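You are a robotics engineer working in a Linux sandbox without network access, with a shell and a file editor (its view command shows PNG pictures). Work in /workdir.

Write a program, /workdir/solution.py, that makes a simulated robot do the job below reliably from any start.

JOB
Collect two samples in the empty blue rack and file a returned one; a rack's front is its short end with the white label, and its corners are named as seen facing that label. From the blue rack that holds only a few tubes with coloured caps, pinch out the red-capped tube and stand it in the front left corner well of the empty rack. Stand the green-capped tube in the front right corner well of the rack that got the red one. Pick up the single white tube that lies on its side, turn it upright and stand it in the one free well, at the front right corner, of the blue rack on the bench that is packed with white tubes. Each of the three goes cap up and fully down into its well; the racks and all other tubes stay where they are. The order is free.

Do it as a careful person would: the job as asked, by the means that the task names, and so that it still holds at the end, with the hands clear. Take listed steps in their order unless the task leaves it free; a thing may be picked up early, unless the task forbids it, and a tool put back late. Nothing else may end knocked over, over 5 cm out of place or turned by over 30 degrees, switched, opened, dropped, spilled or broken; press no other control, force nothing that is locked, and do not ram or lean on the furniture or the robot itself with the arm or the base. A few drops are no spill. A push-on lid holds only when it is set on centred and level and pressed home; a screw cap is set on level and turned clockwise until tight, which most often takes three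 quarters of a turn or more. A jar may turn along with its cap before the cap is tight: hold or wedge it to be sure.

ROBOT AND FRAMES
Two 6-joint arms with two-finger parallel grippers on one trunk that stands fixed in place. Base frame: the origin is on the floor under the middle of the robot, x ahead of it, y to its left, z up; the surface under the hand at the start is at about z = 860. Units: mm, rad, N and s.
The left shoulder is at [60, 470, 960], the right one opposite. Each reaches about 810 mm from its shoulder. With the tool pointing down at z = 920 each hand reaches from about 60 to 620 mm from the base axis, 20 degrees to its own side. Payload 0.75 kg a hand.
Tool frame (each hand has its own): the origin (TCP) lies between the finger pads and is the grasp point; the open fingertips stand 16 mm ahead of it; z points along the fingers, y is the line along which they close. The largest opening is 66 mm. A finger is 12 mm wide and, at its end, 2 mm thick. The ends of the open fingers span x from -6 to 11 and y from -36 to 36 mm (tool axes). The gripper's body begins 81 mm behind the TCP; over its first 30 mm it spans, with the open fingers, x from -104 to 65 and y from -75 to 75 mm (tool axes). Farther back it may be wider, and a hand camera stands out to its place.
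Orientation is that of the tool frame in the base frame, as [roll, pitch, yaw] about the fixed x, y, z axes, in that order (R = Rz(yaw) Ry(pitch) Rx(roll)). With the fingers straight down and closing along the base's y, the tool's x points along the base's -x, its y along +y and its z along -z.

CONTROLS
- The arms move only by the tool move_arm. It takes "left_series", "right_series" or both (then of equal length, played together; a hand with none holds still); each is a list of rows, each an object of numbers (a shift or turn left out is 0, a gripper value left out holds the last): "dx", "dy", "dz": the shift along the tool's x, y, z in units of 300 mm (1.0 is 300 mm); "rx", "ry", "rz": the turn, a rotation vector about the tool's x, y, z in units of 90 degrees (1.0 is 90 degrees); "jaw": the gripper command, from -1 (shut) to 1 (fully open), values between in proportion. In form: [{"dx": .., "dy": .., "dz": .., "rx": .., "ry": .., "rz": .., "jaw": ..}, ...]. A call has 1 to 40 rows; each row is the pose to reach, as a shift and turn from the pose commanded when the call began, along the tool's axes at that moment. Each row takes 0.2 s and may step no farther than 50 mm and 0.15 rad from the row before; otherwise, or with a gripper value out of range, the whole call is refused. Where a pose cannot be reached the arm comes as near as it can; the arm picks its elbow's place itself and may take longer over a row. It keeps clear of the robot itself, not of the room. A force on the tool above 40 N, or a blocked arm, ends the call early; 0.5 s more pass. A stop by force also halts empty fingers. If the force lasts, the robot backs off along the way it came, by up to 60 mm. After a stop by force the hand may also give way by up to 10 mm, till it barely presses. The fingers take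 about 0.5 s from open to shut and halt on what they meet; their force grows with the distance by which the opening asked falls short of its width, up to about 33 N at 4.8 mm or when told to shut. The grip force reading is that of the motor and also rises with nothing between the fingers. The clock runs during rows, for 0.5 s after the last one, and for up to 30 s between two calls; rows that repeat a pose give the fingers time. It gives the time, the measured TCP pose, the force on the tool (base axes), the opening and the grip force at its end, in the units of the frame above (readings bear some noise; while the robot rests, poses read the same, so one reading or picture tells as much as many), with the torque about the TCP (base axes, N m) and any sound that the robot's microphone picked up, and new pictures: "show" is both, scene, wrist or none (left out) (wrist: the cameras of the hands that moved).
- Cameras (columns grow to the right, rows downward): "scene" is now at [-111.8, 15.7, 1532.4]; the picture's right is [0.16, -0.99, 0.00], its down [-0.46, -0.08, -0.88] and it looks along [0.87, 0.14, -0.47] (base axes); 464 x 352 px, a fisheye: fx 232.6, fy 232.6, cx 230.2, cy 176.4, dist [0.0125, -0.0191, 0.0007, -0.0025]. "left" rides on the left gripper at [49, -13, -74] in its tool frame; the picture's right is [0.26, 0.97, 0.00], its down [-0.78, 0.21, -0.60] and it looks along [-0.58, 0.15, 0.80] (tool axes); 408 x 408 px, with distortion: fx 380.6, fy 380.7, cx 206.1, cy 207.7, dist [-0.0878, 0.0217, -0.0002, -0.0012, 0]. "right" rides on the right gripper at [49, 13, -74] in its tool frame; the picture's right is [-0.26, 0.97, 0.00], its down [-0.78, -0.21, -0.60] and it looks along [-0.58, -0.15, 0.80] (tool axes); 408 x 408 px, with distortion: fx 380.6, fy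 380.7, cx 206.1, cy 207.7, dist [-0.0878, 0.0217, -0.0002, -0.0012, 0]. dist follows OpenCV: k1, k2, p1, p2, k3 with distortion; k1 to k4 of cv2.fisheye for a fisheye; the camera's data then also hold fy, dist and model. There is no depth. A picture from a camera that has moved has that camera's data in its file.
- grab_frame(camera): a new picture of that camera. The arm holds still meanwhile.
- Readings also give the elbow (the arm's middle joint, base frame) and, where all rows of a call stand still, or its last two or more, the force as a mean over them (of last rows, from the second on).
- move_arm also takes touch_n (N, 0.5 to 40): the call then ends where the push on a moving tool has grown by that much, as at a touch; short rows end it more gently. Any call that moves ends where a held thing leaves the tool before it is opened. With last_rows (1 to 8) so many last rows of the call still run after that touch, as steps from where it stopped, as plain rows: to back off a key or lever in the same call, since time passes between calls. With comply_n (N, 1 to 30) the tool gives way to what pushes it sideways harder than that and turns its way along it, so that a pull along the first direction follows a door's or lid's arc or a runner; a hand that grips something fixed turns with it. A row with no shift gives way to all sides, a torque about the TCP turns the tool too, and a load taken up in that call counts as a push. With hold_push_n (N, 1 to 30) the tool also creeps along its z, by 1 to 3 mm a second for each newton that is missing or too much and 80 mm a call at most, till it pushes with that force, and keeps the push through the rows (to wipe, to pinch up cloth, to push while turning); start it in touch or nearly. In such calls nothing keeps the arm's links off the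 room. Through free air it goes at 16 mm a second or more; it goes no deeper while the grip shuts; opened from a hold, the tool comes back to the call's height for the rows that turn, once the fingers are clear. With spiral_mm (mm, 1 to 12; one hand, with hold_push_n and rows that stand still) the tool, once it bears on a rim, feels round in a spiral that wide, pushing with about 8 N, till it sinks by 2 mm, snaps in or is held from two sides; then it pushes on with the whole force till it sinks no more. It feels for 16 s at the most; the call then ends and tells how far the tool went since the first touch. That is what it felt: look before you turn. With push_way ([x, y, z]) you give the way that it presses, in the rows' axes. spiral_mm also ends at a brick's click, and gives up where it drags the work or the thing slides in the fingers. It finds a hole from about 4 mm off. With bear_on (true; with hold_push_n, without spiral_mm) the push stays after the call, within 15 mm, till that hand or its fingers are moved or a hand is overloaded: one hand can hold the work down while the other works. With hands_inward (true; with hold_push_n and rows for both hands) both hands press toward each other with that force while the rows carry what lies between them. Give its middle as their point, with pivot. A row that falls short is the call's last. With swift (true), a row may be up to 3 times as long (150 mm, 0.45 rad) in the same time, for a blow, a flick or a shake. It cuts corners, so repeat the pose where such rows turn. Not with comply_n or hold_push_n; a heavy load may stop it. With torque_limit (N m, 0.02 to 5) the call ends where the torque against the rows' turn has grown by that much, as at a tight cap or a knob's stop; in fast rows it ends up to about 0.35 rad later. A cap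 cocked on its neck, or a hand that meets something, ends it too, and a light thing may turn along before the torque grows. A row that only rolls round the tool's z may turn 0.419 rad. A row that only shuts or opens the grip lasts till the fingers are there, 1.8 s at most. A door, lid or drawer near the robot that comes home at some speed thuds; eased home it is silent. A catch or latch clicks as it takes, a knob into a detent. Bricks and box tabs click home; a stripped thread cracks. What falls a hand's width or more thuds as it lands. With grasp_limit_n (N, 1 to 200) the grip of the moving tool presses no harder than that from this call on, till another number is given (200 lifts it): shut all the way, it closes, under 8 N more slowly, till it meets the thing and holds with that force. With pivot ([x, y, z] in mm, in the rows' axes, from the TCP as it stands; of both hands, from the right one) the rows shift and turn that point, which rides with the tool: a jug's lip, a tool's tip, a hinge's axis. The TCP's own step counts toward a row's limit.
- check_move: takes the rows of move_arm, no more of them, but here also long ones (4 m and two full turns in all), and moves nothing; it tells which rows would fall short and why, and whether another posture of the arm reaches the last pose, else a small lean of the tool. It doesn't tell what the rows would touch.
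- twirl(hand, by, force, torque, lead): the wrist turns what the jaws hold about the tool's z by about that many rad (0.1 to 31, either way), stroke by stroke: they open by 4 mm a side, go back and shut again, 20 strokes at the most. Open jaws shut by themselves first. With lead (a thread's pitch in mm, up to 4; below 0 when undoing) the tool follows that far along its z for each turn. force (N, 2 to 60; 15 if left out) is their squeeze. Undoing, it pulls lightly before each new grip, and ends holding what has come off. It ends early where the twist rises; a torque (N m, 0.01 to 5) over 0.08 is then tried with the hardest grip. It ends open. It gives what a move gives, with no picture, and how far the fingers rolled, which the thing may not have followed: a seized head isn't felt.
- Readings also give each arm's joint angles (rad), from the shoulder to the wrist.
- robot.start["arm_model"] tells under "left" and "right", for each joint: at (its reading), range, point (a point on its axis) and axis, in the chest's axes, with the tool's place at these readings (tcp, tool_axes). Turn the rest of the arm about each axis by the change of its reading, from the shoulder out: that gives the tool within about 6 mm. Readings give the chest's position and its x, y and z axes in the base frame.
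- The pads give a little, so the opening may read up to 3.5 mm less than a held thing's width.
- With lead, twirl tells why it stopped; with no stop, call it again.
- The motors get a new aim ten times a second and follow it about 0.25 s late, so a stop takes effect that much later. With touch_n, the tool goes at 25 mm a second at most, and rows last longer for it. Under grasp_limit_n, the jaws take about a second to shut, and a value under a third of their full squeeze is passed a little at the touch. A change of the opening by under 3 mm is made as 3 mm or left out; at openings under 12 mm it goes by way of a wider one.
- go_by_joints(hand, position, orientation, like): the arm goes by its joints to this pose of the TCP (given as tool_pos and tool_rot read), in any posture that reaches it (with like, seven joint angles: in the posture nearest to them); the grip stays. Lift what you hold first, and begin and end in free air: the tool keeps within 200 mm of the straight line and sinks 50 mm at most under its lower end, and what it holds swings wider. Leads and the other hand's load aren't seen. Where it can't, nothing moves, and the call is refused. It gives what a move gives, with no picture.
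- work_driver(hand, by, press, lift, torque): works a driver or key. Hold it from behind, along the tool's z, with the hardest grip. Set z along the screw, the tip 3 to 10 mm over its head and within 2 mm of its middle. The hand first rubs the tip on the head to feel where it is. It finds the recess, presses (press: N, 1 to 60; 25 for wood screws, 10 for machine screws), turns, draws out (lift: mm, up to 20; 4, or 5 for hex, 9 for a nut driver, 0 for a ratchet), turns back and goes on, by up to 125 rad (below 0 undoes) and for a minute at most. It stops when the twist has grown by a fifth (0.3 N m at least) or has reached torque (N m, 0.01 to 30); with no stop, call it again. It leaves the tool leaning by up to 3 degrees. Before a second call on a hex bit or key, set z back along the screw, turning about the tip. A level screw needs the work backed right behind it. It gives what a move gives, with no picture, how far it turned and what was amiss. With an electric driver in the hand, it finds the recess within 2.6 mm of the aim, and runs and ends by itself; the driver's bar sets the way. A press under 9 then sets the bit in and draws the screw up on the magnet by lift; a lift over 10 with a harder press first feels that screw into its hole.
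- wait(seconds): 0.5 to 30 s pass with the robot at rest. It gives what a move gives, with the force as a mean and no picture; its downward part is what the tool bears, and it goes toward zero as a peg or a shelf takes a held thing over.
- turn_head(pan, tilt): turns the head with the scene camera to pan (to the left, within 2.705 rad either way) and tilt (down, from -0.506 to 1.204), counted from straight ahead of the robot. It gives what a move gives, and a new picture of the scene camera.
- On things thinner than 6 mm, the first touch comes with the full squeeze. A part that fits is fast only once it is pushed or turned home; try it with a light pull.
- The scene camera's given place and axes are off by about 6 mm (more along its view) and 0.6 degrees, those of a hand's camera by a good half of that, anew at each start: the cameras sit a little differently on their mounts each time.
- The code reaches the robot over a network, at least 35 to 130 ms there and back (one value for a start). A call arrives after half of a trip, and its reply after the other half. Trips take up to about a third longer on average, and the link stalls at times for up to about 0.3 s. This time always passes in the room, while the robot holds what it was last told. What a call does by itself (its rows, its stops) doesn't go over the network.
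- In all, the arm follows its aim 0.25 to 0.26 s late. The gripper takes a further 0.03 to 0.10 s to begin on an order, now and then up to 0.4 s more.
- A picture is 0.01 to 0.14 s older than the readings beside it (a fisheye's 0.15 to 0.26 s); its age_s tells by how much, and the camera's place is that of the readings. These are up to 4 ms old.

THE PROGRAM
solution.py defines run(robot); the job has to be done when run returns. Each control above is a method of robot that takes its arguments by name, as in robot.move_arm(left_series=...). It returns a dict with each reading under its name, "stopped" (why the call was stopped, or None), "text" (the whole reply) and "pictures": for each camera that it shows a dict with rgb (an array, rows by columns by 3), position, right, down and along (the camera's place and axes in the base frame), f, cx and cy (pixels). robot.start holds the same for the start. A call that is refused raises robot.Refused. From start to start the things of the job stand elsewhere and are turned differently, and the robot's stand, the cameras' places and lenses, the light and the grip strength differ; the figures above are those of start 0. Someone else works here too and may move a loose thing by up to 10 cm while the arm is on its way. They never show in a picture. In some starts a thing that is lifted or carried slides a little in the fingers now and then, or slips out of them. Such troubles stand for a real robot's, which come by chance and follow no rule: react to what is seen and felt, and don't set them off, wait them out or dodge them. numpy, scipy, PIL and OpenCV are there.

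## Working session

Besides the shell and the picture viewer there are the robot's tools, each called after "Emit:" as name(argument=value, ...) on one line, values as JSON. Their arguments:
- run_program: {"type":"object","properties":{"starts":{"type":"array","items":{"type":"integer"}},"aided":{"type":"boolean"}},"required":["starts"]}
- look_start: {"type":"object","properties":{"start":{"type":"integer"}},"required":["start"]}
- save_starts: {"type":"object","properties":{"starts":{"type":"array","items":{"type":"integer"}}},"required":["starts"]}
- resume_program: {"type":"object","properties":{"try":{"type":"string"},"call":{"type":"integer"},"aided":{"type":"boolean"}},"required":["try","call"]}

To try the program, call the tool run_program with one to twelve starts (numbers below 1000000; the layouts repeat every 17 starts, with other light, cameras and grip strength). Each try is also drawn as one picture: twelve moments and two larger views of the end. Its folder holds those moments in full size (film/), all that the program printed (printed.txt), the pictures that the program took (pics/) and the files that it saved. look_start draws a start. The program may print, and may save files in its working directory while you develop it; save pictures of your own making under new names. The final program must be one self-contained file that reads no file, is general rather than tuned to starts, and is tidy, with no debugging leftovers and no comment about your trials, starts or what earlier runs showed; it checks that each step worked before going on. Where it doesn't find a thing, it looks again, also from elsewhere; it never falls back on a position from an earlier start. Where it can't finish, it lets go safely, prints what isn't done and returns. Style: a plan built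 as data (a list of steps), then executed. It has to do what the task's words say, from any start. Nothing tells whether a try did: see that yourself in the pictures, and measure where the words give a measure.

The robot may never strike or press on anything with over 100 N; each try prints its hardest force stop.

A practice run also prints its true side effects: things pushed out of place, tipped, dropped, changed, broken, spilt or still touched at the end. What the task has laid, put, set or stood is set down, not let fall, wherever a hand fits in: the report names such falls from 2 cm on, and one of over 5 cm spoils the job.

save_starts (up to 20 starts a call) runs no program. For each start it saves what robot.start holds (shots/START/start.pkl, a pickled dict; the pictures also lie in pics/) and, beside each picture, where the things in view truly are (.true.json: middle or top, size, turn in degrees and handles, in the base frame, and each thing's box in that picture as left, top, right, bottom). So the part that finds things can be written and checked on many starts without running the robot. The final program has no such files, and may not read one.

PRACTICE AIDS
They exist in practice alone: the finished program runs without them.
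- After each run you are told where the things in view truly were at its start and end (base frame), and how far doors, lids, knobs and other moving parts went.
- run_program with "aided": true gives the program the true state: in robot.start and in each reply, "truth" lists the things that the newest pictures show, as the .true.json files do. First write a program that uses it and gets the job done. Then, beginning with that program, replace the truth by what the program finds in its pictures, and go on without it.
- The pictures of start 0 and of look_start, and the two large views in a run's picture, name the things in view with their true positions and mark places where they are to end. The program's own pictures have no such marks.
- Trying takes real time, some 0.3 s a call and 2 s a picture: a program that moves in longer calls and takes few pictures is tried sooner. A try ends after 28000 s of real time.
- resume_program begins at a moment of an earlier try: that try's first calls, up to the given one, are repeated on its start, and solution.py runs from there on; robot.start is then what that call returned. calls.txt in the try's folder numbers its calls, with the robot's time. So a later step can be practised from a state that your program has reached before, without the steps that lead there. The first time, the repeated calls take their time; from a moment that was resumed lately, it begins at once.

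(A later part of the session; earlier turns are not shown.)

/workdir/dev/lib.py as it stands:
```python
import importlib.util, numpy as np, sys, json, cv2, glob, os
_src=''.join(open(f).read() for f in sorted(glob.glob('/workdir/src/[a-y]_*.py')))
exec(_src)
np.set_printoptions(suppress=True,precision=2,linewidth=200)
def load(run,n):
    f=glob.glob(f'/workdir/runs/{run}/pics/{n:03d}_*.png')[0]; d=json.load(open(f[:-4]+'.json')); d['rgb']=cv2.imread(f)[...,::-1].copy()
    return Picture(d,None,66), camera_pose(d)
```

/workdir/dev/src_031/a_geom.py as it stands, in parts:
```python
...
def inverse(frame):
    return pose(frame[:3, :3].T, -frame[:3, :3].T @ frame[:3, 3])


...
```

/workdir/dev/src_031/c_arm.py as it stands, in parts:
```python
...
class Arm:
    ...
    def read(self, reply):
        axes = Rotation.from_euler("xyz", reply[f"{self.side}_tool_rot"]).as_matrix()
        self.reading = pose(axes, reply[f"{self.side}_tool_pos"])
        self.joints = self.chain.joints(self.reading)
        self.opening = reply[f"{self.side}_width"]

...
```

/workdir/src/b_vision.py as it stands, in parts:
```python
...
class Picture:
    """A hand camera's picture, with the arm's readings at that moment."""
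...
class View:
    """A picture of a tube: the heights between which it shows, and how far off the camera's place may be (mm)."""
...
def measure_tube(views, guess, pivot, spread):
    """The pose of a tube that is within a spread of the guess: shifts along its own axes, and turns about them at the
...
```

View /workdir/dev/m.png

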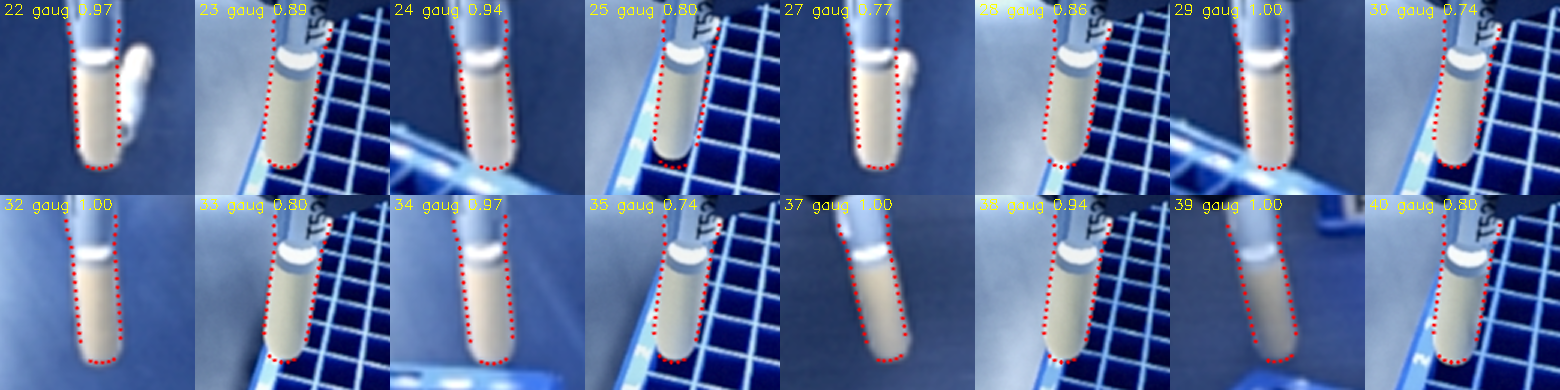

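```bash
cd /workdir; grep -h "measure (" runs/033_*/log.txt | grep -c -E "foot \[ ?-?0\. +-?0\. +-?0\.\]"; grep -h "measure (" runs/033_*/log.txt | wc -l; cat > dev/t53.py <<'E'
exec(open('/workdir/dev/lib.py').read())
import pickle
def unpack(d):
    p=Picture.__new__(Picture); p.__dict__.update(d); p.rgb=d['rgb'].astype(np.float32); p.grey=cv2.cvtColor(p.rgb,cv2.COLOR_RGB2GRAY); return p
_ls=least_squares
L=pickle.load(open('/workdir/runs/033_start52/pics.pkl','rb'))
for i in (22,24,27,29,32,34,37,39,48):
    t=L[i]['traces'][-1]; views=[View(unpack(L[j]['pic']),L[j]['traces'][-1]['camera'],t['span'],L[j]['traces'][-1]['slack']) for j in t['group']]
    out=[]
    for fix in (0,1):
        def least_squares(f,x,**k):
            r=_ls(f,np.round(x,6) if fix else x,**k)
            if len(x)==6: out.append((r.nfev,round(r.cost,1)))
            return r
        tube,q=measure_tube(views,t['guess'],*t['args']); out.append((inverse(t['guess'])@tube)[:3,3])
    print(i,*out,[r['marks'] for j in t['group'] for r in L[j]['racks'][-1:]])
E
python3 dev/t53.py
```

```text
23
122
22 (6, np.float64(0.3)) [ 0.43  0.14 -0.02] (6, np.float64(0.3)) [ 0.43  0.14 -0.02] [76, 66]
24 (6, np.float64(0.6)) [-1.73 -0.78 -0.14] (6, np.float64(0.6)) [-1.73 -0.78 -0.14] [76, 59]
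27 (2, np.float64(1.2)) [ 0. -0.  0.] (5, np.float64(0.2)) [0.55 0.1  0.3 ] [76, 71]
29 (6, np.float64(0.1)) [ 0.13 -0.13  0.49] (6, np.float64(0.1)) [ 0.13 -0.13  0.49] [76, 64]
32 (2, np.float64(0.4)) [ 0. -0.  0.] (4, np.float64(0.1)) [0.48 0.01 0.02] [77, 69]
34 (2, np.float64(0.5)) [ 0. -0.  0.] (4, np.float64(0.1)) [ 0.07 -0.07  0.43] [77, 64]
37 (2, np.float64(2.0)) [0. 0. 0.] (5, np.float64(0.1)) [0.57 0.14 0.29] [77, 70]
39 (6, np.float64(0.3)) [0.89 0.14 0.2 ] (6, np.float64(0.3)) [0.89 0.14 0.2 ] [77, 64]
48 (2, np.float64(0.2)) [ 0. -0.  0.] (4, np.float64(0.1)) [ 0.11 -0.08 -0.01] [65, 18]
```

```bash
cd /workdir; ls; wc -l src/*; cat dev/mk.sh; grep -n "x_scale" src/*.py
```

```text
__pycache__
dev
pics
runs
shots
solution.py
src
start0
  145 src/a_geom.py
  639 src/b_vision.py
  252 src/c_arm.py
  100 src/d_world.py
  240 src/e_look.py
  283 src/f_hands.py
  142 src/g_job.py
 1801 total
#!/bin/bash
cd /workdir; cat src/[a-y]_*.py "$@" > solution.py; python3 -m py_compile solution.py
src/b_vision.py:120:        step = least_squares(residuals, step, x_scale=[1] * 3 + [0.01] * 3, method="lm").x
src/b_vision.py:231:    return nudged(camera, least_squares(residuals, start, x_scale=[1] * 3 + [0.01] * 3, method="lm").x, middle)
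src/b_vision.py:550:        step = least_squares(residuals, step, x_scale=[1, 1, 0.05, 1], method="lm").x
src/b_vision.py:577:                         difference(inverse(guess) @ start, np.eye(4), UP * pivot), x_scale=spread, method="lm").x
```

```bash
cd /workdir; cat src/a_geom.py; sed -n 1,330p src/b_vision.py
```

```text
"""Moves the red and the green sample tube into the empty rack and files the lying white tube in the packed rack.

The racks' regular wells tell each hand camera exactly where it is. A tube in the fingers is measured by both
hand cameras together and is then lowered in short, corrected steps. Lengths are in mm, angles in rad.
"""
from contextlib import suppress
from dataclasses import dataclass, field, replace
from itertools import islice, product

import cv2
import numpy as np
from scipy.ndimage import map_coordinates
from scipy.optimize import least_squares, minimize
from scipy.spatial import cKDTree
from scipy.spatial.transform import Rotation

BENCH_Z = 860.0
RACK_HEIGHT = 25.0
RACK_Z = BENCH_Z + RACK_HEIGHT
PITCH = 9.0
COLUMNS, ROWS = 8, 12
RACK_HALF = np.array([43.0, 64.0])
LABEL = np.array([0.0, 63.0, -16.0])
WELL_DEPTH = 23.0
TUBE_LENGTH = 42.0
TUBE_RADIUS = 3.8
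TUBE_PROFILE = np.array([(0, 2.8), (3.5, 3.55), (21.5, 3.55), (24, 4.05), (41, 4.15), (42, 3.6)])
LOWER_PART, UPPER_PART, WHOLE = (0, 28), (22, TUBE_LENGTH), (0, TUBE_LENGTH)
LIQUID = np.linspace(4, 14, 5)
CAP_Z = TUBE_LENGTH - WELL_DEPTH
FRONT_LEFT, FRONT_RIGHT, SPARE_WELL = (0, 0), (COLUMNS - 1, 0), (3, 7)

FULL_OPENING = 66.0
PINCH_OPENING = 20.0
GRIP_WIDTHS = (3.0, 10.5)
LOWER_BODY_WIDTH = 6.25
FINGERTIP = np.array([4.0, 0.0, 16.0])
FINGER_OUTLINE = np.array([[-12.97, 3.25, -17.0], [-1.06, -0.13, 15.45], [8.98, 0.17, 16.74], [15.01, 16.86, -17.0]])
UP = np.array([0.0, 0.0, 1.0])
TRAVEL_Z = RACK_Z + CAP_Z + 20
INSTRUMENTS_X, INSTRUMENTS_Y = 480.0, (-370.0, 310.0)


class Trouble(Exception):
    """A step did not work out. A rack that is named with it needs a new look."""

    def __init__(self, message, rack=None):
        super().__init__(message)
        self.rack = rack


class Slipped(Trouble):
    """A tube has left the fingers at this place."""

    def __init__(self, place):
        super().__init__("it slipped out of the fingers")
        self.place = place


class Lost(Trouble):
    """A search of the whole bench has not found a thing."""


# ---------------------------------------------------------------- geometry

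def turn(vector):
    return Rotation.from_rotvec(vector).as_matrix()


def turn_vector(matrix):
    return Rotation.from_matrix(matrix).as_rotvec()


def pose(rotation=None, position=(0, 0, 0)):
    result = np.eye(4)
    if rotation is not None:
        result[:3, :3] = rotation
    result[:3, 3] = position
    return result


def inverse(frame):
    return pose(frame[:3, :3].T, -frame[:3, :3].T @ frame[:3, 3])


def carry(frame, points):
    return np.asarray(points, float) @ frame[:3, :3].T + frame[:3, 3]


def shifted(frame, shift):
    return pose(frame[:3, :3], frame[:3, 3] + shift)


def nudged(frame, step, about):
    """The frame after a shift (step[:3]) and a turn (step[3:]) about a point."""
    rotation = turn(step[3:])
    return pose(rotation, about - rotation @ about + step[:3]) @ frame


def difference(frame, other, about):
    """The step that nudges other into frame."""
    change = frame @ inverse(other)
    return np.r_[carry(change, about) - about, turn_vector(change[:3, :3])]


def level(x, y, z, yaw):
    return pose(turn(UP * yaw), (x, y, z))


def heading(vector):
    return float(np.arctan2(vector[1], vector[0]))


def wrapped(angle):
    return (angle + np.pi) % (2 * np.pi) - np.pi


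def unit(vector):
    return vector / np.linalg.norm(vector, axis=-1, keepdims=True)


def toward(azimuth):
    return np.array([np.cos(azimuth), np.sin(azimuth), 0.0])


def apart(point, other):
    """The level distance between two points."""
    return float(np.hypot(*(point[:2] - other[:2])))


def leaning(azimuth, lean):
    """Tool axes with the fingers down, leaning toward the azimuth, which is also where the camera looks."""
    return turn(UP * azimuth) @ turn([0, -lean, 0]) @ np.diag([-1.0, 1.0, -1.0])


def placed(rotation, tool_point, position):
    """The tool pose that puts a point of the tool at a position."""
    return pose(rotation, position - rotation @ tool_point)


def well_centre(well, height=0.0):
    """In a rack's frame: x to the right, y from front to back, z up from the middle of its top."""
    return np.array([(well[0] - (COLUMNS - 1) / 2) * PITCH, (well[1] - (ROWS - 1) / 2) * PITCH, height])


# ---------------------------------------------------------------- pictures

def camera_pose(data):
    axes = np.array([data["right"], data["down"], data["along"]], float).T
    return pose(Rotation.from_matrix(axes).as_matrix(), data["position"])


class Picture:
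    """A hand camera's picture, with the arm's readings at that moment."""

    def __init__(self, data, joints, opening):
        self.rgb = np.asarray(data["rgb"], np.float32)
        self.grey = cv2.cvtColor(self.rgb, cv2.COLOR_RGB2GRAY)
        self.matrix = np.array([[data["f"], 0, data["cx"]], [0, data.get("fy", data["f"]), data["cy"]], [0, 0, 1]])
        self.dist = np.array(data.get("dist", np.zeros(5)), float)
        self.joints, self.opening = joints, opening

    def project(self, camera, points):
        local = carry(inverse(camera), points)
        depth = np.maximum(local[..., 2], 1e-3)
        x, y = np.clip(local[..., 0] / depth, -2, 2), np.clip(local[..., 1] / depth, -2, 2)
        k1, k2, p1, p2, k3 = self.dist
        r2 = np.minimum(x * x + y * y, 1.5)
        gain = 1 + r2 * (k1 + r2 * (k2 + r2 * k3))
        bent = np.stack([x * gain + 2 * p1 * x * y + p2 * (r2 + 2 * x * x),
                         y * gain + p1 * (r2 + 2 * y * y) + 2 * p2 * x * y], -1)
        return bent * np.diag(self.matrix)[:2] + self.matrix[:2, 2]

    def inside(self, pixels, margin=1):
        return ((pixels > margin) & (pixels < np.array(self.grey.shape[::-1]) - 1 - margin)).all(-1)

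    def rays(self, camera, pixels):
        flat = cv2.undistortPoints(np.asarray(pixels, float).reshape(-1, 1, 2), self.matrix, self.dist)[:, 0]
        return unit(np.c_[flat, np.ones(len(flat))] @ camera[:3, :3].T)

    def on_plane(self, camera, pixels, height):
        rays = self.rays(camera, pixels)
        return camera[:3, 3] + rays * ((height - camera[2, 3]) / np.minimum(rays[:, 2:], -0.05))

    def plan(self, camera, box, grain, height, image=None):
        """The picture as seen from straight above on a level plane, and where that is inside the picture."""
        x, y = np.meshgrid(np.arange(box[0], box[1] + 1e-6, grain), np.arange(box[2], box[3] + 1e-6, grain))
        pixels = self.project(camera, np.stack([x, y, np.full_like(x, height)], -1)).astype(np.float32)
        image = self.grey if image is None else image
        return cv2.remap(image, pixels[..., 0], pixels[..., 1], cv2.INTER_LINEAR), self.inside(pixels)


def sample(image, pixels):
    """Grey or colour values at the pixels; NaN outside the picture."""
    if image.ndim == 3:
        return np.stack([sample(image[..., k], pixels) for k in range(image.shape[2])], -1)
    return map_coordinates(image, [pixels[..., 1], pixels[..., 0]], order=1, cval=np.nan)


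def blurred(image, sigma):
    return cv2.GaussianBlur(image, (0, 0), sigma)


def softened(residuals, scale):
    """Residuals whose squares grow only slowly beyond the scale, so that outliers count little."""
    return np.sign(residuals) * scale * np.sqrt(np.log1p((residuals / scale) ** 2))


# ---------------------------------------------------------------- the camera's seat on the gripper

def finger_edges(picture, mount):
    """Pixels along the outlines of both fingertips, with the outward normals there."""
    points, ways, sides = [], [], []
    for side in (-1, 1):
        corners = (FINGER_OUTLINE + [0, picture.opening / 2, 0]) * [1, side, 1]
        for start, end, count in zip(corners, corners[1:], (14, 7, 14)):
            points.append(start + np.linspace(0.1, 0.9, count)[:, None] * (end - start))
            ways.append(np.tile(end - start, (count, 1)))
            sides += [side] * count
    points, ways = np.vstack(points), np.vstack(ways)
    pixels = picture.project(mount, points)
    along = unit(picture.project(mount, points + 0.01 * ways) - pixels)
    return pixels, np.array(sides)[:, None] * np.c_[along[:, 1], -along[:, 0]]


def fit_mount(pictures, given):
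    """The camera's true pose in the tool frame, from the dark fingers' outlines at several openings."""
    greys = [blurred(picture.rgb.mean(2), 0.8) for picture in pictures]
    logs = [np.log(blurred(grey, 1.2) + 8) for grey in greys]

    def mount(step):
        return nudged(given, step, given[:3, 3])

    def contrast(shift):
        total = 0.0
        for picture, image in zip(pictures, logs):
            pixels, normals = finger_edges(picture, shifted(given, given[:3, :3] @ shift))
            step = sample(image, pixels + 3 * normals) - sample(image, pixels - 3 * normals)
            total += np.nansum(np.clip(step, -0.3, 0.3))
        return total

    span = np.arange(-9, 9.1, 1.5)
    shift = np.array(max(product(span, span, (-7, -3.5, 0, 3.5, 7)), key=contrast))
    shift = minimize(lambda s: -contrast(s), shift, method="Nelder-Mead",
                     options=dict(xatol=0.1, fatol=0.1, initial_simplex=shift + np.vstack([np.zeros(3), np.eye(3)]))).x
    step = np.r_[given[:3, :3] @ shift, 0, 0, 0]
    for reach in (4.0, 2.5, 2.0):
        offsets = np.arange(-reach, reach + 0.01, 0.2)
        found = []
        for picture, grey in zip(pictures, greys):
            pixels, normals = finger_edges(picture, mount(step))
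            across = pixels[:, None] + offsets[:, None] * normals[:, None]
            slope = np.nan_to_num(sample(grey, across + normals[:, None]) - sample(grey, across - normals[:, None]))
            best = slope.argmax(1)
            found.append((pixels + offsets[best, None] * normals,
                          (slope.max(1) > 3) & (best > 0) & (best < len(offsets) - 1)))

        def residuals(step):
            errors = []
            for picture, (edge, seen) in zip(pictures, found):
                pixels, normals = finger_edges(picture, mount(step))
                errors.append(((pixels - edge) * normals).sum(1) * seen / 0.6)
            return np.r_[softened(np.concatenate(errors), 1.0), step[:3] / 3, step[3:] / 0.004]

        step = least_squares(residuals, step, x_scale=[1] * 3 + [0.01] * 3, method="lm").x
    return mount(step), float(np.mean([seen.mean() for _, seen in found]))


# ---------------------------------------------------------------- racks in pictures

@dataclass
class Sighting:
    """A rack in a picture: the camera's pose in the rack's frame."""
    picture: Picture
    camera: np.ndarray
    marks: int
    margin: float = 0.0


ANYWHERE = np.array([30, 30, 30, 0.05, 0.05, 0.2])
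HAND_DARKNESS = 40


def correlate(image, template):
    border = len(template) // 2
    padded = cv2.copyMakeBorder(image, border, border, border, border, cv2.BORDER_REPLICATE)
    return cv2.matchTemplate(padded, template.astype(np.float32), cv2.TM_CCOEFF_NORMED)


def mark_scores(picture, camera, box, grain, packed):
    """How much each point of a plan view looks like a cap's socket (packed rack) or a crossing of well walls."""
    plan, valid = picture.plan(camera, box, grain, CAP_Z if packed else 0.0)
    plan = blurred(plan, 0.3 / grain)
    half = int(round(3.6 / grain))
    x, y = np.meshgrid(*[np.arange(-half, half + 1) * grain] * 2)
    if packed:
        radius = np.hypot(x, y)
        scores = correlate(plan, np.clip((radius - 1.3) / 0.9, 0, 1) * np.clip((5 - radius) / 2, 0.3, 1))
    else:
        wall, kernel = np.exp(-x * x / 0.7), np.ones((1, int(2.8 / grain) | 1), np.uint8)
        along = correlate(cv2.morphologyEx(plan, cv2.MORPH_TOPHAT, kernel), wall)
        across = correlate(cv2.morphologyEx(plan, cv2.MORPH_TOPHAT, kernel.T), wall.T)
        scores = np.sqrt(np.maximum(along, 0) * np.maximum(across, 0))
    whole = cv2.erode(valid.astype(np.uint8), np.ones((2 * half - 1,) * 2, np.uint8), borderValue=0) > 0
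    return scores * whole


def find_marks(picture, camera, box, grain, packed):
    scores = mark_scores(picture, camera, box, grain, packed)
    peaks = cv2.dilate(scores, np.ones((int(5 / grain) | 1,) * 2, np.uint8))
    r, c = np.nonzero((scores > (0.5 if packed else 0.42)) & (scores >= peaks))
    top = scores[r, c]

    def vertex(before, after):
        return 0.5 * (after - before) / (2 * top - before - after + 1e-9)

    x = box[0] + (c + vertex(scores[r, c - 1], scores[r, c + 1])) * grain
    y = box[2] + (r + vertex(scores[r - 1, c], scores[r + 1, c])) * grain
    return np.c_[x, y], top


def grow_lattices(points, scores, least, seeds=25):
    """Groups of points that lie on a nearly square lattice of the wells' pitch, as (points, lattice indices)."""
    if len(points) < least:
        return []
    tree, used, lattices = cKDTree(points), np.zeros(len(points), bool), []
    sites = np.array(list(product(range(-12, 13), repeat=2)), float)
    for seed in np.argsort(-scores):
        arms = points - points[seed]
        lengths = np.linalg.norm(arms, axis=1)
        near = np.nonzero(np.abs(lengths / PITCH - 1.02) < 0.22)[0]
        pairs = [(scores[a] + scores[b], a, b) for a in near for b in near
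                 if arms[a, 0] * arms[b, 1] - arms[a, 1] * arms[b, 0] > 0.97 * lengths[a] * lengths[b]]
        if used[seed] or not pairs:
            continue
        members, indices = np.array([seed, *max(pairs)[1:]]), np.array([[0, 0], [1, 0], [0, 1.0]])
        for reach in (1.6, 2.3, 3.2, 4.5, 6.5, 9, 14):
            trial = sites[np.linalg.norm(sites, axis=1) <= reach]
            wide = len(members) >= 14 and np.ptp(indices, axis=0).min() >= 3
            warp = cv2.findHomography(indices, points[members])[0] if wide else None
            if warp is None:
                affine = np.linalg.lstsq(np.c_[indices, np.ones(len(indices))], points[members], rcond=None)[0]
                expected = np.c_[trial, np.ones(len(trial))] @ affine
            else:
                expected = cv2.perspectiveTransform(trial[None], warp)[0]
            gaps, nearest = tree.query(expected)
            if (gaps < 1.2).sum() < 3:
                break
            members, indices = nearest[gaps < 1.2], trial[gaps < 1.2]
        linked = (np.abs(indices[:, None] - indices).max(-1) == 1).sum(1) >= 2
        used[members] = True
        if linked.sum() >= least and np.ptp(indices[linked], axis=0).min() >= 1:
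            lattices.append((points[members[linked]], indices[linked]))
        seeds -= 1
        if not seeds:
            break
    return sorted(lattices, key=lambda lattice: -len(lattice[0]))


def lattice_yaw(points, indices):
    affine = np.linalg.lstsq(np.c_[indices, np.ones(len(indices))], points, rcond=None)[0]
    return heading(affine[0] + [affine[1, 1], -affine[1, 0]])


def resect(picture, camera, seen, true, height, spread):
    """The camera pose at which the marks seen at these plan positions come to lie at their true ones."""
    pixels = picture.project(camera, np.c_[seen, np.full(len(seen), height)])
    points = np.c_[true, np.full(len(true), height)]
    middle = points.mean(0)

    def residuals(step):
        errors = (picture.project(nudged(camera, step, middle), points) - pixels).ravel() / 0.3
        return np.r_[softened(errors, 1.5), step / spread]

    start = np.r_[(true - seen).mean(0), 0, 0, 0, 0]
    return nudged(camera, least_squares(residuals, start, x_scale=[1] * 3 + [0.01] * 3, method="lm").x, middle)


def extent_scores(picture, camera, packed, reach):
    """How well the rack's extent fits the picture if it is moved by whole wells, up to reach each way."""
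    grain, per_cell = 0.5, 18
    columns, rows = COLUMNS + 2 * reach, ROWS + 2 * reach
    box = (-columns * PITCH / 2, columns * PITCH / 2 - grain, -rows * PITCH / 2, rows * PITCH / 2 - grain)
    height = CAP_Z if packed else 0.0
    light, valid = picture.plan(camera, box, grain, height, picture.rgb.max(2))
    light = light * valid

    def evidence(strength, brightness):
        typical = max(np.median(np.sort(strength.ravel())[-12:]), 0.05)
        lit = brightness > 0.4 * np.median(brightness[strength > 0.6 * typical].tolist() or [255])
        return (np.clip(strength / (0.6 * typical), 0, 1) - 0.55) * lit

    def window_sums(values, shape):
        return cv2.matchTemplate(values.astype(np.float32), np.ones(shape, np.float32), cv2.TM_CCORR)

    if packed:
        scores = cv2.dilate(mark_scores(picture, camera, box, grain, True), np.ones((3, 3), np.uint8))
        centres = np.s_[per_cell // 2::per_cell, per_cell // 2::per_cell]
        return 2 * window_sums(evidence(scores[centres] - 0.3, cv2.blur(light, (13, 13))[centres]), (ROWS, COLUMNS))
    plan = picture.plan(camera, box, grain, height)[0]
    total = 0
    for flip, shape in ((False, (ROWS, COLUMNS - 1)), (True, (COLUMNS, ROWS - 1))):
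        grey, bright, whole = (cv2.blur(image.T.copy() if flip else image, (1, 11))[per_cell // 2::per_cell]
                               for image in (plan, light, valid.astype(np.float32)))
        lines = np.arange(per_cell, grey.shape[1], per_cell)
        crest = np.maximum.reduce([grey[:, lines + k] for k in (-1, 0, 1)])
        ridge = (crest - np.maximum(grey[:, lines - 4], grey[:, lines + 4])) / (crest + 20)
        seen = np.minimum(whole[:, lines - 4], whole[:, lines + 4]) > 0.99
        sums = window_sums(evidence(ridge * seen, bright[:, lines] * seen), shape)
        total = total + (sums.T if flip else sums)
    return total


def track_rack(picture, camera, packed, spread=(3, 3, 0.6, 0.004, 0.004, 0.008)):
    """Finds a rack within a few millimetres of its place; camera is the expected pose in the rack's frame."""
    height, phase = (CAP_Z, PITCH / 2) if packed else (0.0, 0.0)
    half, blue = np.array([COLUMNS, ROWS]) * PITCH / 2, blurred(picture.rgb[..., 2], 3)
    for tolerance in (1.2, 0.7):
        seen, _ = find_marks(picture, camera, (-half[0] - 2, half[0] + 2, -half[1] - 2, half[1] + 2), 0.3, packed)
        true = np.round((seen - phase) / PITCH) * PITCH + phase
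        uncovered = sample(blue, picture.project(camera, np.c_[seen, np.full(len(seen), height)])) > HAND_DARKNESS
        within = (np.abs(true) < half - 1).all(1) & uncovered
        seen, true = seen[within], true[within]
        agree = np.linalg.norm((seen - true)[:, None] - (seen - true), axis=2) < tolerance
        good = agree[agree.sum(1).argmax()] if len(seen) else agree.any(0)
        if good.sum() < max(3, 0.4 * len(seen)):
            return None
        camera = resect(picture, camera, seen[good], true[good], height, np.array(spread))
    return Sighting(picture, camera, int(good.sum()))


def whole_wells_off(sighting, packed):
    """Whether much of the rack shows and its extent fits clearly better somewhere else on its lattice."""
    scores = extent_scores(sighting.picture, sighting.camera, packed, 3)
    return sighting.marks >= 20 and scores.max() > scores[3, 3] + 2.5


def settle_rack(picture, camera, lattice, packed):
    """Refines a lattice into a Sighting of the whole rack. The camera's pose is in a frame along the lattice."""
    points, indices = lattice
    height, phase = (CAP_Z, PITCH / 2) if packed else (0.0, 0.0)
    quarter = np.round(lattice_yaw(points, indices) / (np.pi / 2)) * np.pi / 2
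    true = np.round(indices @ turn(UP * quarter)[:2, :2].T) * PITCH + phase
    true += PITCH * np.round((points - true).mean(0) / PITCH)
    camera = resect(picture, camera, points, true, height, ANYWHERE)
    reach, options = 7, []
    steps = np.arange(-reach, reach + 1) * PITCH
    for yaw in (0, np.pi / 2):
        turned = level(0, 0, 0, yaw) @ camera
        scores = extent_scores(picture, turned, packed, reach)
        for flat in np.argsort(-scores.ravel())[:2]:
            row, column = np.unravel_index(flat, scores.shape)
            options.append((scores[row, column], shifted(turned, [-steps[column], -steps[row], 0])))
    options.sort(key=lambda option: -option[0])
    sighting = track_rack(picture, options[0][1], packed, ANYWHERE)
    return sighting and replace(sighting, margin=float(options[0][0] - options[1][0]))


def whiteness(picture, camera, points, height):
    """Red over blue around these plan positions: high on white tubes, low on a blue rack."""
    around = np.concatenate([points + offset for offset in ((2.6, 0), (-2.6, 0), (0, 2.6), (0, -2.6))])
    colour = np.nanmean(sample(picture.rgb, picture.project(camera, np.c_[around, np.full(len(around), height)])), 0)
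    return colour[0] / (colour[2] + 1)


def lattices_of_kind(picture, camera, box, grain, packed, least):
    lattices = grow_lattices(*find_marks(picture, camera, box, grain, packed), least)
    return [lattice for lattice in lattices
            if (whiteness(picture, camera, lattice[0], CAP_Z if packed else 0.0) > 0.52) == packed]


def search_racks(picture, camera):
    """All racks that a picture shows, as (packed, Sighting), not yet told front from back."""
    size = np.array(picture.grey.shape[::-1]) - 1.0
    middle = picture.on_plane(camera, [size / 2], RACK_Z)[0]
```

```bash
cd /workdir; sed -n 330,640p src/b_vision.py
```

```text
    middle = picture.on_plane(camera, [size / 2], RACK_Z)[0]
    reach = float(np.clip(0.8 * np.linalg.norm(middle - camera[:3, 3]), 100, 270))
    candidates = []
    for packed, yaw in [(True, 0.0)] + [(False, k * np.pi / 12) for k in range(6)]:
        frame = level(*middle, yaw)
        for points, indices in lattices_of_kind(picture, inverse(frame) @ camera, (-reach, reach) * 2, 0.6, packed, 14):
            own = level(*points.mean(0), 0, lattice_yaw(points, indices))
            local = carry(inverse(own), np.c_[points, np.zeros(len(points))])[:, :2]
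            candidates.append((packed, frame @ own, (local, indices)))
    found, taken = [], []
    for packed, frame, lattice in sorted(candidates, key=lambda candidate: -len(candidate[2][0])):
        if all(np.linalg.norm(frame[:2, 3] - other) > 60 for other in taken):
            taken.append(frame[:2, 3])
            sighting = settle_rack(picture, inverse(frame) @ camera, lattice, packed)
            if sighting and sighting.marks >= 14:
                found.append((packed, sighting))
    return found


def colour_name(rgb):
    red, green, blue = rgb
    if 1.5 * green - 0.5 * blue < 0.48 * red and red > max(blue, 20):
        return "red"
    if red < 0.6 * green and green > max(blue, 25):
        return "green"
    if red > max(1.2 * min(green, blue), 50):
        return "other"
    return "white" if red > max(0.7 * blue, 130) else None


def cap_colour(sighting, well):
    angles = np.arange(12) * np.pi / 6
    ring = well_centre(well, CAP_Z) + 2.9 * np.c_[np.cos(angles), np.sin(angles), 0 * angles]
    return colour_name(np.median(sample(sighting.picture.rgb, sighting.picture.project(sighting.camera, ring)), 0))


def read_caps(sightings):
    """The cap colour of each filled well. A coloured cap must show in half of the views, a white one in all."""
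    caps = {}
    for well in product(range(COLUMNS), range(ROWS)):
        names = [cap_colour(sighting, well) for sighting in sightings]
        for name in ("white", "other", "green", "red"):
            if names.count(name) >= len(names) / (1 if name == "white" else 2):
                caps[well] = name
    return caps


def cap_excess(sighting, well, colour):
    """How much too high a tube stands in this well; None if no such cap is seen there.
    A white cap is told by its socket, a coloured one by its far edge."""
    centre = well_centre(well, CAP_Z)
    ray = centre - sighting.camera[:3, 3]
    away = unit(ray * [1, 1, 0])
    aside = np.cross(away, UP)
    if colour == "white":
        box = np.repeat(centre[:2], 2) + [-12, 12, -12, 12]
        marks, _ = find_marks(sighting.picture, sighting.camera, box, 0.3, True)
        along, across = np.array([away[:2], aside[:2]]) @ (marks - centre[:2]).T
        along = along[(np.abs(across) < 1.8) & (along > -1.8) & (along < 4.5)]
        offset = along.min() if len(along) else None
    else:
        along = np.arange(-8, 20, 0.25)
        strip = centre + along[:, None, None] * away + np.outer([-1, 0, 1], aside)
        seen = sample(sighting.picture.rgb, sighting.picture.project(sighting.camera, strip)).mean(1)
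        along = along[[colour_name(rgb) == colour for rgb in seen]]
        offset = along.max() - TUBE_RADIUS if len(along) >= 10 else None
    return None if offset is None else float(offset * -ray[2] / np.hypot(*ray[:2]))


def label_vote(sighting):
    """Positive if the picture shows the label at the front or a bare back end, negative for the opposite."""
    end = np.sign(sighting.camera[1, 3])
    if unit(sighting.camera[:3, 3] - LABEL * [1, end, 1])[1] * end < 0.25:
        return 0.0
    label = LABEL * [1, end, 1] + np.outer(np.linspace(-28, 28, 29), [1, 0, 0])
    pixels = sighting.picture.project(sighting.camera, [label, label + [0, -2 * end, 12]])
    strip, wall = sample(sighting.picture.rgb, pixels)
    if not (np.minimum(strip[:, 2], wall[:, 2]) > 30).mean() > 0.8:
        return 0.0
    paler = np.nanmedian(strip[:, 0] / (strip[:, 2] + 5)) - np.nanmedian(wall[:, 0] / (wall[:, 2] + 5))
    return float(-end * np.clip((paler - 0.16) / 0.12, -1, 1))


def free_well_vote(sighting):
    """Like label_vote, going by the packed rack's free well at its front right corner."""
    front, back = (cap_excess(sighting, well, "white") is None for well in (FRONT_RIGHT, (0, ROWS - 1)))
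    return 0.5 * (front - back)


# ---------------------------------------------------------------- tubes in pictures

PALENESS = np.float32([1, 0.8, 0])


@dataclass
class View:
    """A picture of a tube: the heights between which it shows, and how far off the camera's place may be (mm)."""
    picture: Picture
    camera: np.ndarray
    span: tuple
    slack: float = 0.3

    def project(self, points):
        return self.picture.project(self.camera, points)

    def scale(self, point):
        """Pixels to the millimetre."""
        return self.picture.matrix[0, 0] / carry(inverse(self.camera), point)[2]

    def ends(self, tube):
        """The pixels of the two ends of the part that shows, first the one that is a true end of the tube."""
        return self.project(on_axis(tube, np.array(self.span[::-1] if self.span[0] else self.span, float)))


def on_axis(tube, heights):
    return carry(tube, np.multiply.outer(heights, UP))


def middle_of(tube):
    return on_axis(tube, TUBE_LENGTH / 2)


def on_skin(tube, camera, heights):
    """Points on the side of the tube that faces the camera."""
    eye = carry(inverse(tube), camera[:3, 3])
    return carry(tube, np.multiply.outer(heights, UP) + 3.4 * unit(eye * [1, 1, 0]))


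def tube_outline(view, tube):
    """The outline of a tube in pieces of five pixels, and the outward normals there."""
    eye, (low, high) = carry(inverse(tube), view.camera[:3, 3]), view.span

    def surface(heights, angles):
        radii = np.interp(heights, *TUBE_PROFILE.T)
        return view.project(carry(tube, np.c_[radii * np.cos(angles), radii * np.sin(angles), heights]))

    foot, cap = view.project(on_axis(tube, np.array(view.span)))
    up = unit(cap - foot)
    right = np.array([up[1], -up[0]])
    heights = np.linspace(low + 3, high - 2, 5 * int((high - low) / 9))
    flank = np.arccos(min(1, TUBE_RADIUS / np.hypot(*eye[:2])))
    pixels = [surface(heights, heading(eye) + side * flank) for side in (-1, 1)]
    normals = [np.tile(right * np.sign((side - foot).mean(0) @ right), (len(side), 1)) for side in pixels]
    if low == 0:
        pixels.append(surface(np.zeros(5), heading(eye) + np.linspace(-0.8, 0.8, 5)))
        across = unit(np.gradient(pixels[-1], axis=0)) @ [[0, -1], [1, 0]]
        normals.append(-across * np.sign(across[2] @ up))
    if high == TUBE_LENGTH:
        fan = np.linspace(-1.1, 1.1, 10) if low else np.linspace(-0.8, 0.8, 5)
        rim = surface(np.repeat(TUBE_PROFILE[-2:, 0], 48), np.tile(np.arange(48) * np.pi / 24, 2))
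        normals.append(np.outer(np.cos(fan), up) + np.outer(np.sin(fan), right))
        pixels.append(rim[(normals[-1] @ rim.T).argmax(1)])
    return np.vstack(pixels).reshape(-1, 5, 2), np.vstack(normals).reshape(-1, 5, 2)


def tones(picture, sigma):
    """Brightness, warmth (red against blue) and tint (red or green against blue), all on a log scale."""
    red, green, blue = np.moveaxis(np.log(blurred(picture.rgb, sigma) + 15), -1, 0)
    return np.dstack([0.45 * (red + green) + 0.1 * blue, red - blue, np.maximum(red, green) - blue])


def tube_scores(view, image, tube, shifts):
    """How well a tube stands out in a picture's tones after each of these shifts along its own axes."""
    middle = on_axis(tube, np.mean(view.span))
    offsets = view.project(middle + shifts @ tube[:3, :3].T) - view.project(middle)

    def probe(points):
        maps = (points.reshape(-1, 2) + offsets[:, None]).astype(np.float32)
        seen = cv2.remap(image, maps, None, cv2.INTER_LINEAR, borderMode=cv2.BORDER_REPLICATE)
        return seen.reshape(len(shifts), *points.shape[:-1], 3)

    pixels, normals = tube_outline(view, tube)
    outward = view.scale(middle) * np.array([[-2.3], [-0.9], [0.9], [2.3]])
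    seen = probe(pixels[..., None, :] + normals[..., None, :] * outward)
    brighter, _, tinted = np.moveaxis((seen[..., :2, :] - seen[..., 2:, :]).mean((2, 3)), -1, 0)
    scores = np.log1p(np.maximum(np.maximum(brighter, -0.6 * brighter) + 1.5 * tinted, 0) / 0.15).mean(1)
    if view.span[0] == 0:
        scores += 2.5 * probe(view.project(on_skin(tube, view.camera, LIQUID)))[..., 1].min(1)
    return scores


def seek_tube(views, guess, pivot, spread):
    """The pose near the guess at which the tube stands out best in all views."""
    grids = [stride * np.arange(-int(2.2 * each / stride), int(2.2 * each / stride) + 1)
             for each, stride in zip(spread, (0.8, 0.8, 1.0, 0.06, 0.06, 1.0))]
    shifts, options = np.array(list(product(*grids[:3]))), []
    images = [tones(view.picture, max(0.6, 0.35 * view.scale(on_axis(guess, pivot)))) for view in views]
    for swing in product(*grids[3:]):
        tube = guess @ nudged(np.eye(4), np.r_[0, 0, 0, swing], UP * pivot)
        scores = sum(tube_scores(view, image, tube, shifts) for view, image in zip(views, images))
        scores -= 0.04 * (((shifts / spread[:3]) ** 2).sum(1) + ((swing / spread[3:]) ** 2).sum())
        options.append((scores.max(), tube @ pose(None, shifts[scores.argmax()])))
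    return max(options, key=lambda option: option[0])[1]


def trace_tube(view, tube):
    """Fits a tube's outline, whose width may give a little, to the nearest edges in a picture.
    Gives the share of it that fits and the pixels of its ends."""
    pixels, normals = (each.reshape(-1, 2) for each in tube_outline(view, tube))
    middle, scale = pixels.mean(0), view.scale(on_axis(tube, np.mean(view.span)))
    image, step = np.log(blurred(view.picture.rgb, 0.6) + 40), np.zeros(4)

    def moved(points, step):
        return (points - middle) @ turn(UP * step[2])[:2, :2] + middle + scale * step[:2]

    def errors(step):
        return ((edges - moved(pixels, step)) * ways).sum(1) - step[3]

    def residuals(step):
        return np.r_[softened(errors(step) * found / 0.4, 1.2), step / [1.5, 1.5, 0.03, 0.5]]

    for window in (max(2.0, 1.3 * scale), max(2.0, 1.0 * scale), max(1.5, 0.5 * scale)):
        offsets = np.linspace(-window, window, 25)
        ways = moved(pixels + normals, step) - moved(pixels, step)
        across = (moved(pixels, step) + step[3] * ways)[:, None] + offsets[:, None] * ways[:, None]
        change = sample(image, across + 0.7 * ways[:, None]) - sample(image, across - 0.7 * ways[:, None])
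        slope = np.nan_to_num(np.linalg.norm(change, axis=2))
        best = (slope * np.exp(-0.3 * (offsets / window) ** 2)).argmax(1)
        found = (slope.max(1) > 0.05) & (best > 0) & (best < len(offsets) - 1)
        edges = across[np.arange(len(best)), best]
        step = least_squares(residuals, step, x_scale=[1, 1, 0.05, 1], method="lm").x
    return float(np.mean(found & (np.abs(errors(step)) < max(0.7, 0.25 * scale)))), moved(view.ends(tube), step)


def measure_tube(views, guess, pivot, spread):
    """The pose of a tube that is within a spread of the guess: shifts along its own axes, and turns about them at the
    height of the pivot. Also gives for each view the share of the outline that fits, 0 where the view disagrees."""
    spread = np.array(spread, float)
    start = seek_tube(views, guess, pivot, spread)
    traces, plain = ([trace_tube(view, tube) for view in views] for tube in (start, guess))
    if min(quality for quality, _ in plain) > min(quality for quality, _ in traces) + 0.2:
        start, traces = guess, plain

    def posed(step):
        return guess @ nudged(np.eye(4), step, UP * pivot)

    def misfits(step):
        tube, errors = posed(step), []
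        for view, (quality, ends) in zip(views, traces):
            along = unit(ends[1] - ends[0])
            (across, lengthwise), (far, _) = (view.ends(tube) - ends) @ [[along[1], along[0]], [-along[0], along[1]]]
            scale = view.scale(on_axis(tube, np.mean(view.span)))
            noise = scale * np.array([view.slack, view.slack + 0.4, 0.3]) + [0, 0, 1.2]
            errors.append(np.array([across, lengthwise, far - across]) / noise * (quality > 0.5))
        return np.array(errors)

    step = least_squares(lambda step: np.r_[softened(misfits(step).ravel(), 2.0), step / spread],
                         difference(inverse(guess) @ start, np.eye(4), UP * pivot), x_scale=spread, method="lm").x
    return posed(step), np.array([quality for quality, _ in traces]) * (np.abs(misfits(step)).max(1) < 4)


def measure_lying(view, guess, spread):
    tube, (quality,) = measure_tube([view], guess, TUBE_LENGTH / 2, (0.1, spread, spread, 0.06, 0.01, 0.01))
    return tube, quality


def lying_frame(middle, direction):
    """A level tube with its cap toward this direction."""
    return level(*middle, direction) @ pose(turn([0, np.pi / 2, 0]), (-TUBE_LENGTH / 2, 0, 0))


def search_bars(picture, camera, height):
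    """Pale bars of a tube's size on a level plane, as tube poses, the clearest first."""
    middle = picture.on_plane(camera, [np.array(picture.grey.shape[::-1]) / 2], height)[0]
    reach = int(np.clip(0.7 * np.linalg.norm(middle - camera[:3, 3]), 80, 230))
    image, bars = tones(picture, 0.8) @ PALENESS, []
    for direction in np.arange(18) * np.pi / 18:
        frame = level(*middle, direction)
        plan, valid = picture.plan(inverse(frame) @ camera, (-reach, reach) * 2, 1.0, 0.0, image)
        thirds, tips = cv2.blur(plan, (11, 3)), cv2.blur(plan, (3, 5))
        ridge = thirds - np.maximum(np.roll(thirds, 8, 0), np.roll(thirds, -8, 0))
        ends = cv2.blur(plan, (35, 3)) - np.maximum(np.roll(tips, 27, 1), np.roll(tips, -27, 1))
        parts = np.array([np.roll(ridge, 13, 1), ridge, np.roll(ridge, -13, 1), ends])
        whole = cv2.erode(valid.astype(np.uint8), np.ones((17, 55)), borderValue=0)
        scores = (0.7 * parts.min(0) + 0.3 * parts.mean(0)) * whole
        for row, column in np.argwhere((scores > 0.25) & (scores >= cv2.dilate(scores, np.ones((21, 21))))):
            bars.append((scores[row, column], carry(frame, [column - reach, row - reach, 0]), direction))
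    bars.sort(key=lambda bar: -bar[0])
    return [lying_frame(place, direction) for k, (_, place, direction) in enumerate(bars)
            if all(np.linalg.norm(place - other) > 20 for _, other, _ in bars[:k])]


def flipped(tube):
    return tube @ pose(turn([np.pi, 0, 0]), UP * TUBE_LENGTH)


def stops_at_ends(view, image, tube):
    """Whether a pale bar ends where this lying tube does, unlike a label or the gleam along an edge."""
    across = np.outer(np.arange(-9, 10), np.cross(tube[:3, 2], UP))
    points = [on_axis(tube, np.linspace(*span, 8))[:, None] + across for span in ((4, 38), (-10, -7), (49, 52))]
    body, *beyond = np.nan_to_num(sample(image, view.project(points)) @ PALENESS).mean(1)
    ground = np.median(body[[0, 1, -2, -1]])
    return np.array(beyond)[:, 3:-3].max() - ground < 0.9 * (body[8:11].mean() - ground)


def bar_merits(view, bar):
    """How much a bar looks like a tube with liquid at its foot, taken as it is and the other way round.
    Both are 0 if it is no tube either way."""
    image, merits, tubelike = tones(view.picture, 0.6), [], False
    for guess in (bar, flipped(bar)):
        tube, quality = measure_lying(view, guess, 1.8)
        skin = on_skin(tube, view.camera, np.linspace((4, 22), (15, 33), 12, axis=1))
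        lower, upper = np.nan_to_num(sample(image, view.project(skin)))
        warmer, uneven = (lower - upper)[:, 1].mean(), lower[:, 0].std()
        liquid = -0.12 < lower[:, 1].mean() < 0.6 and uneven < 0.13
        tubelike |= liquid and quality > 0.6 and stops_at_ends(view, image, tube)
        merits.append(2 + quality + np.clip(2 * warmer, -0.5, 0.5) - np.clip(2 * uneven, 0.1, 0.6))
    return np.array(merits) * tubelike
```

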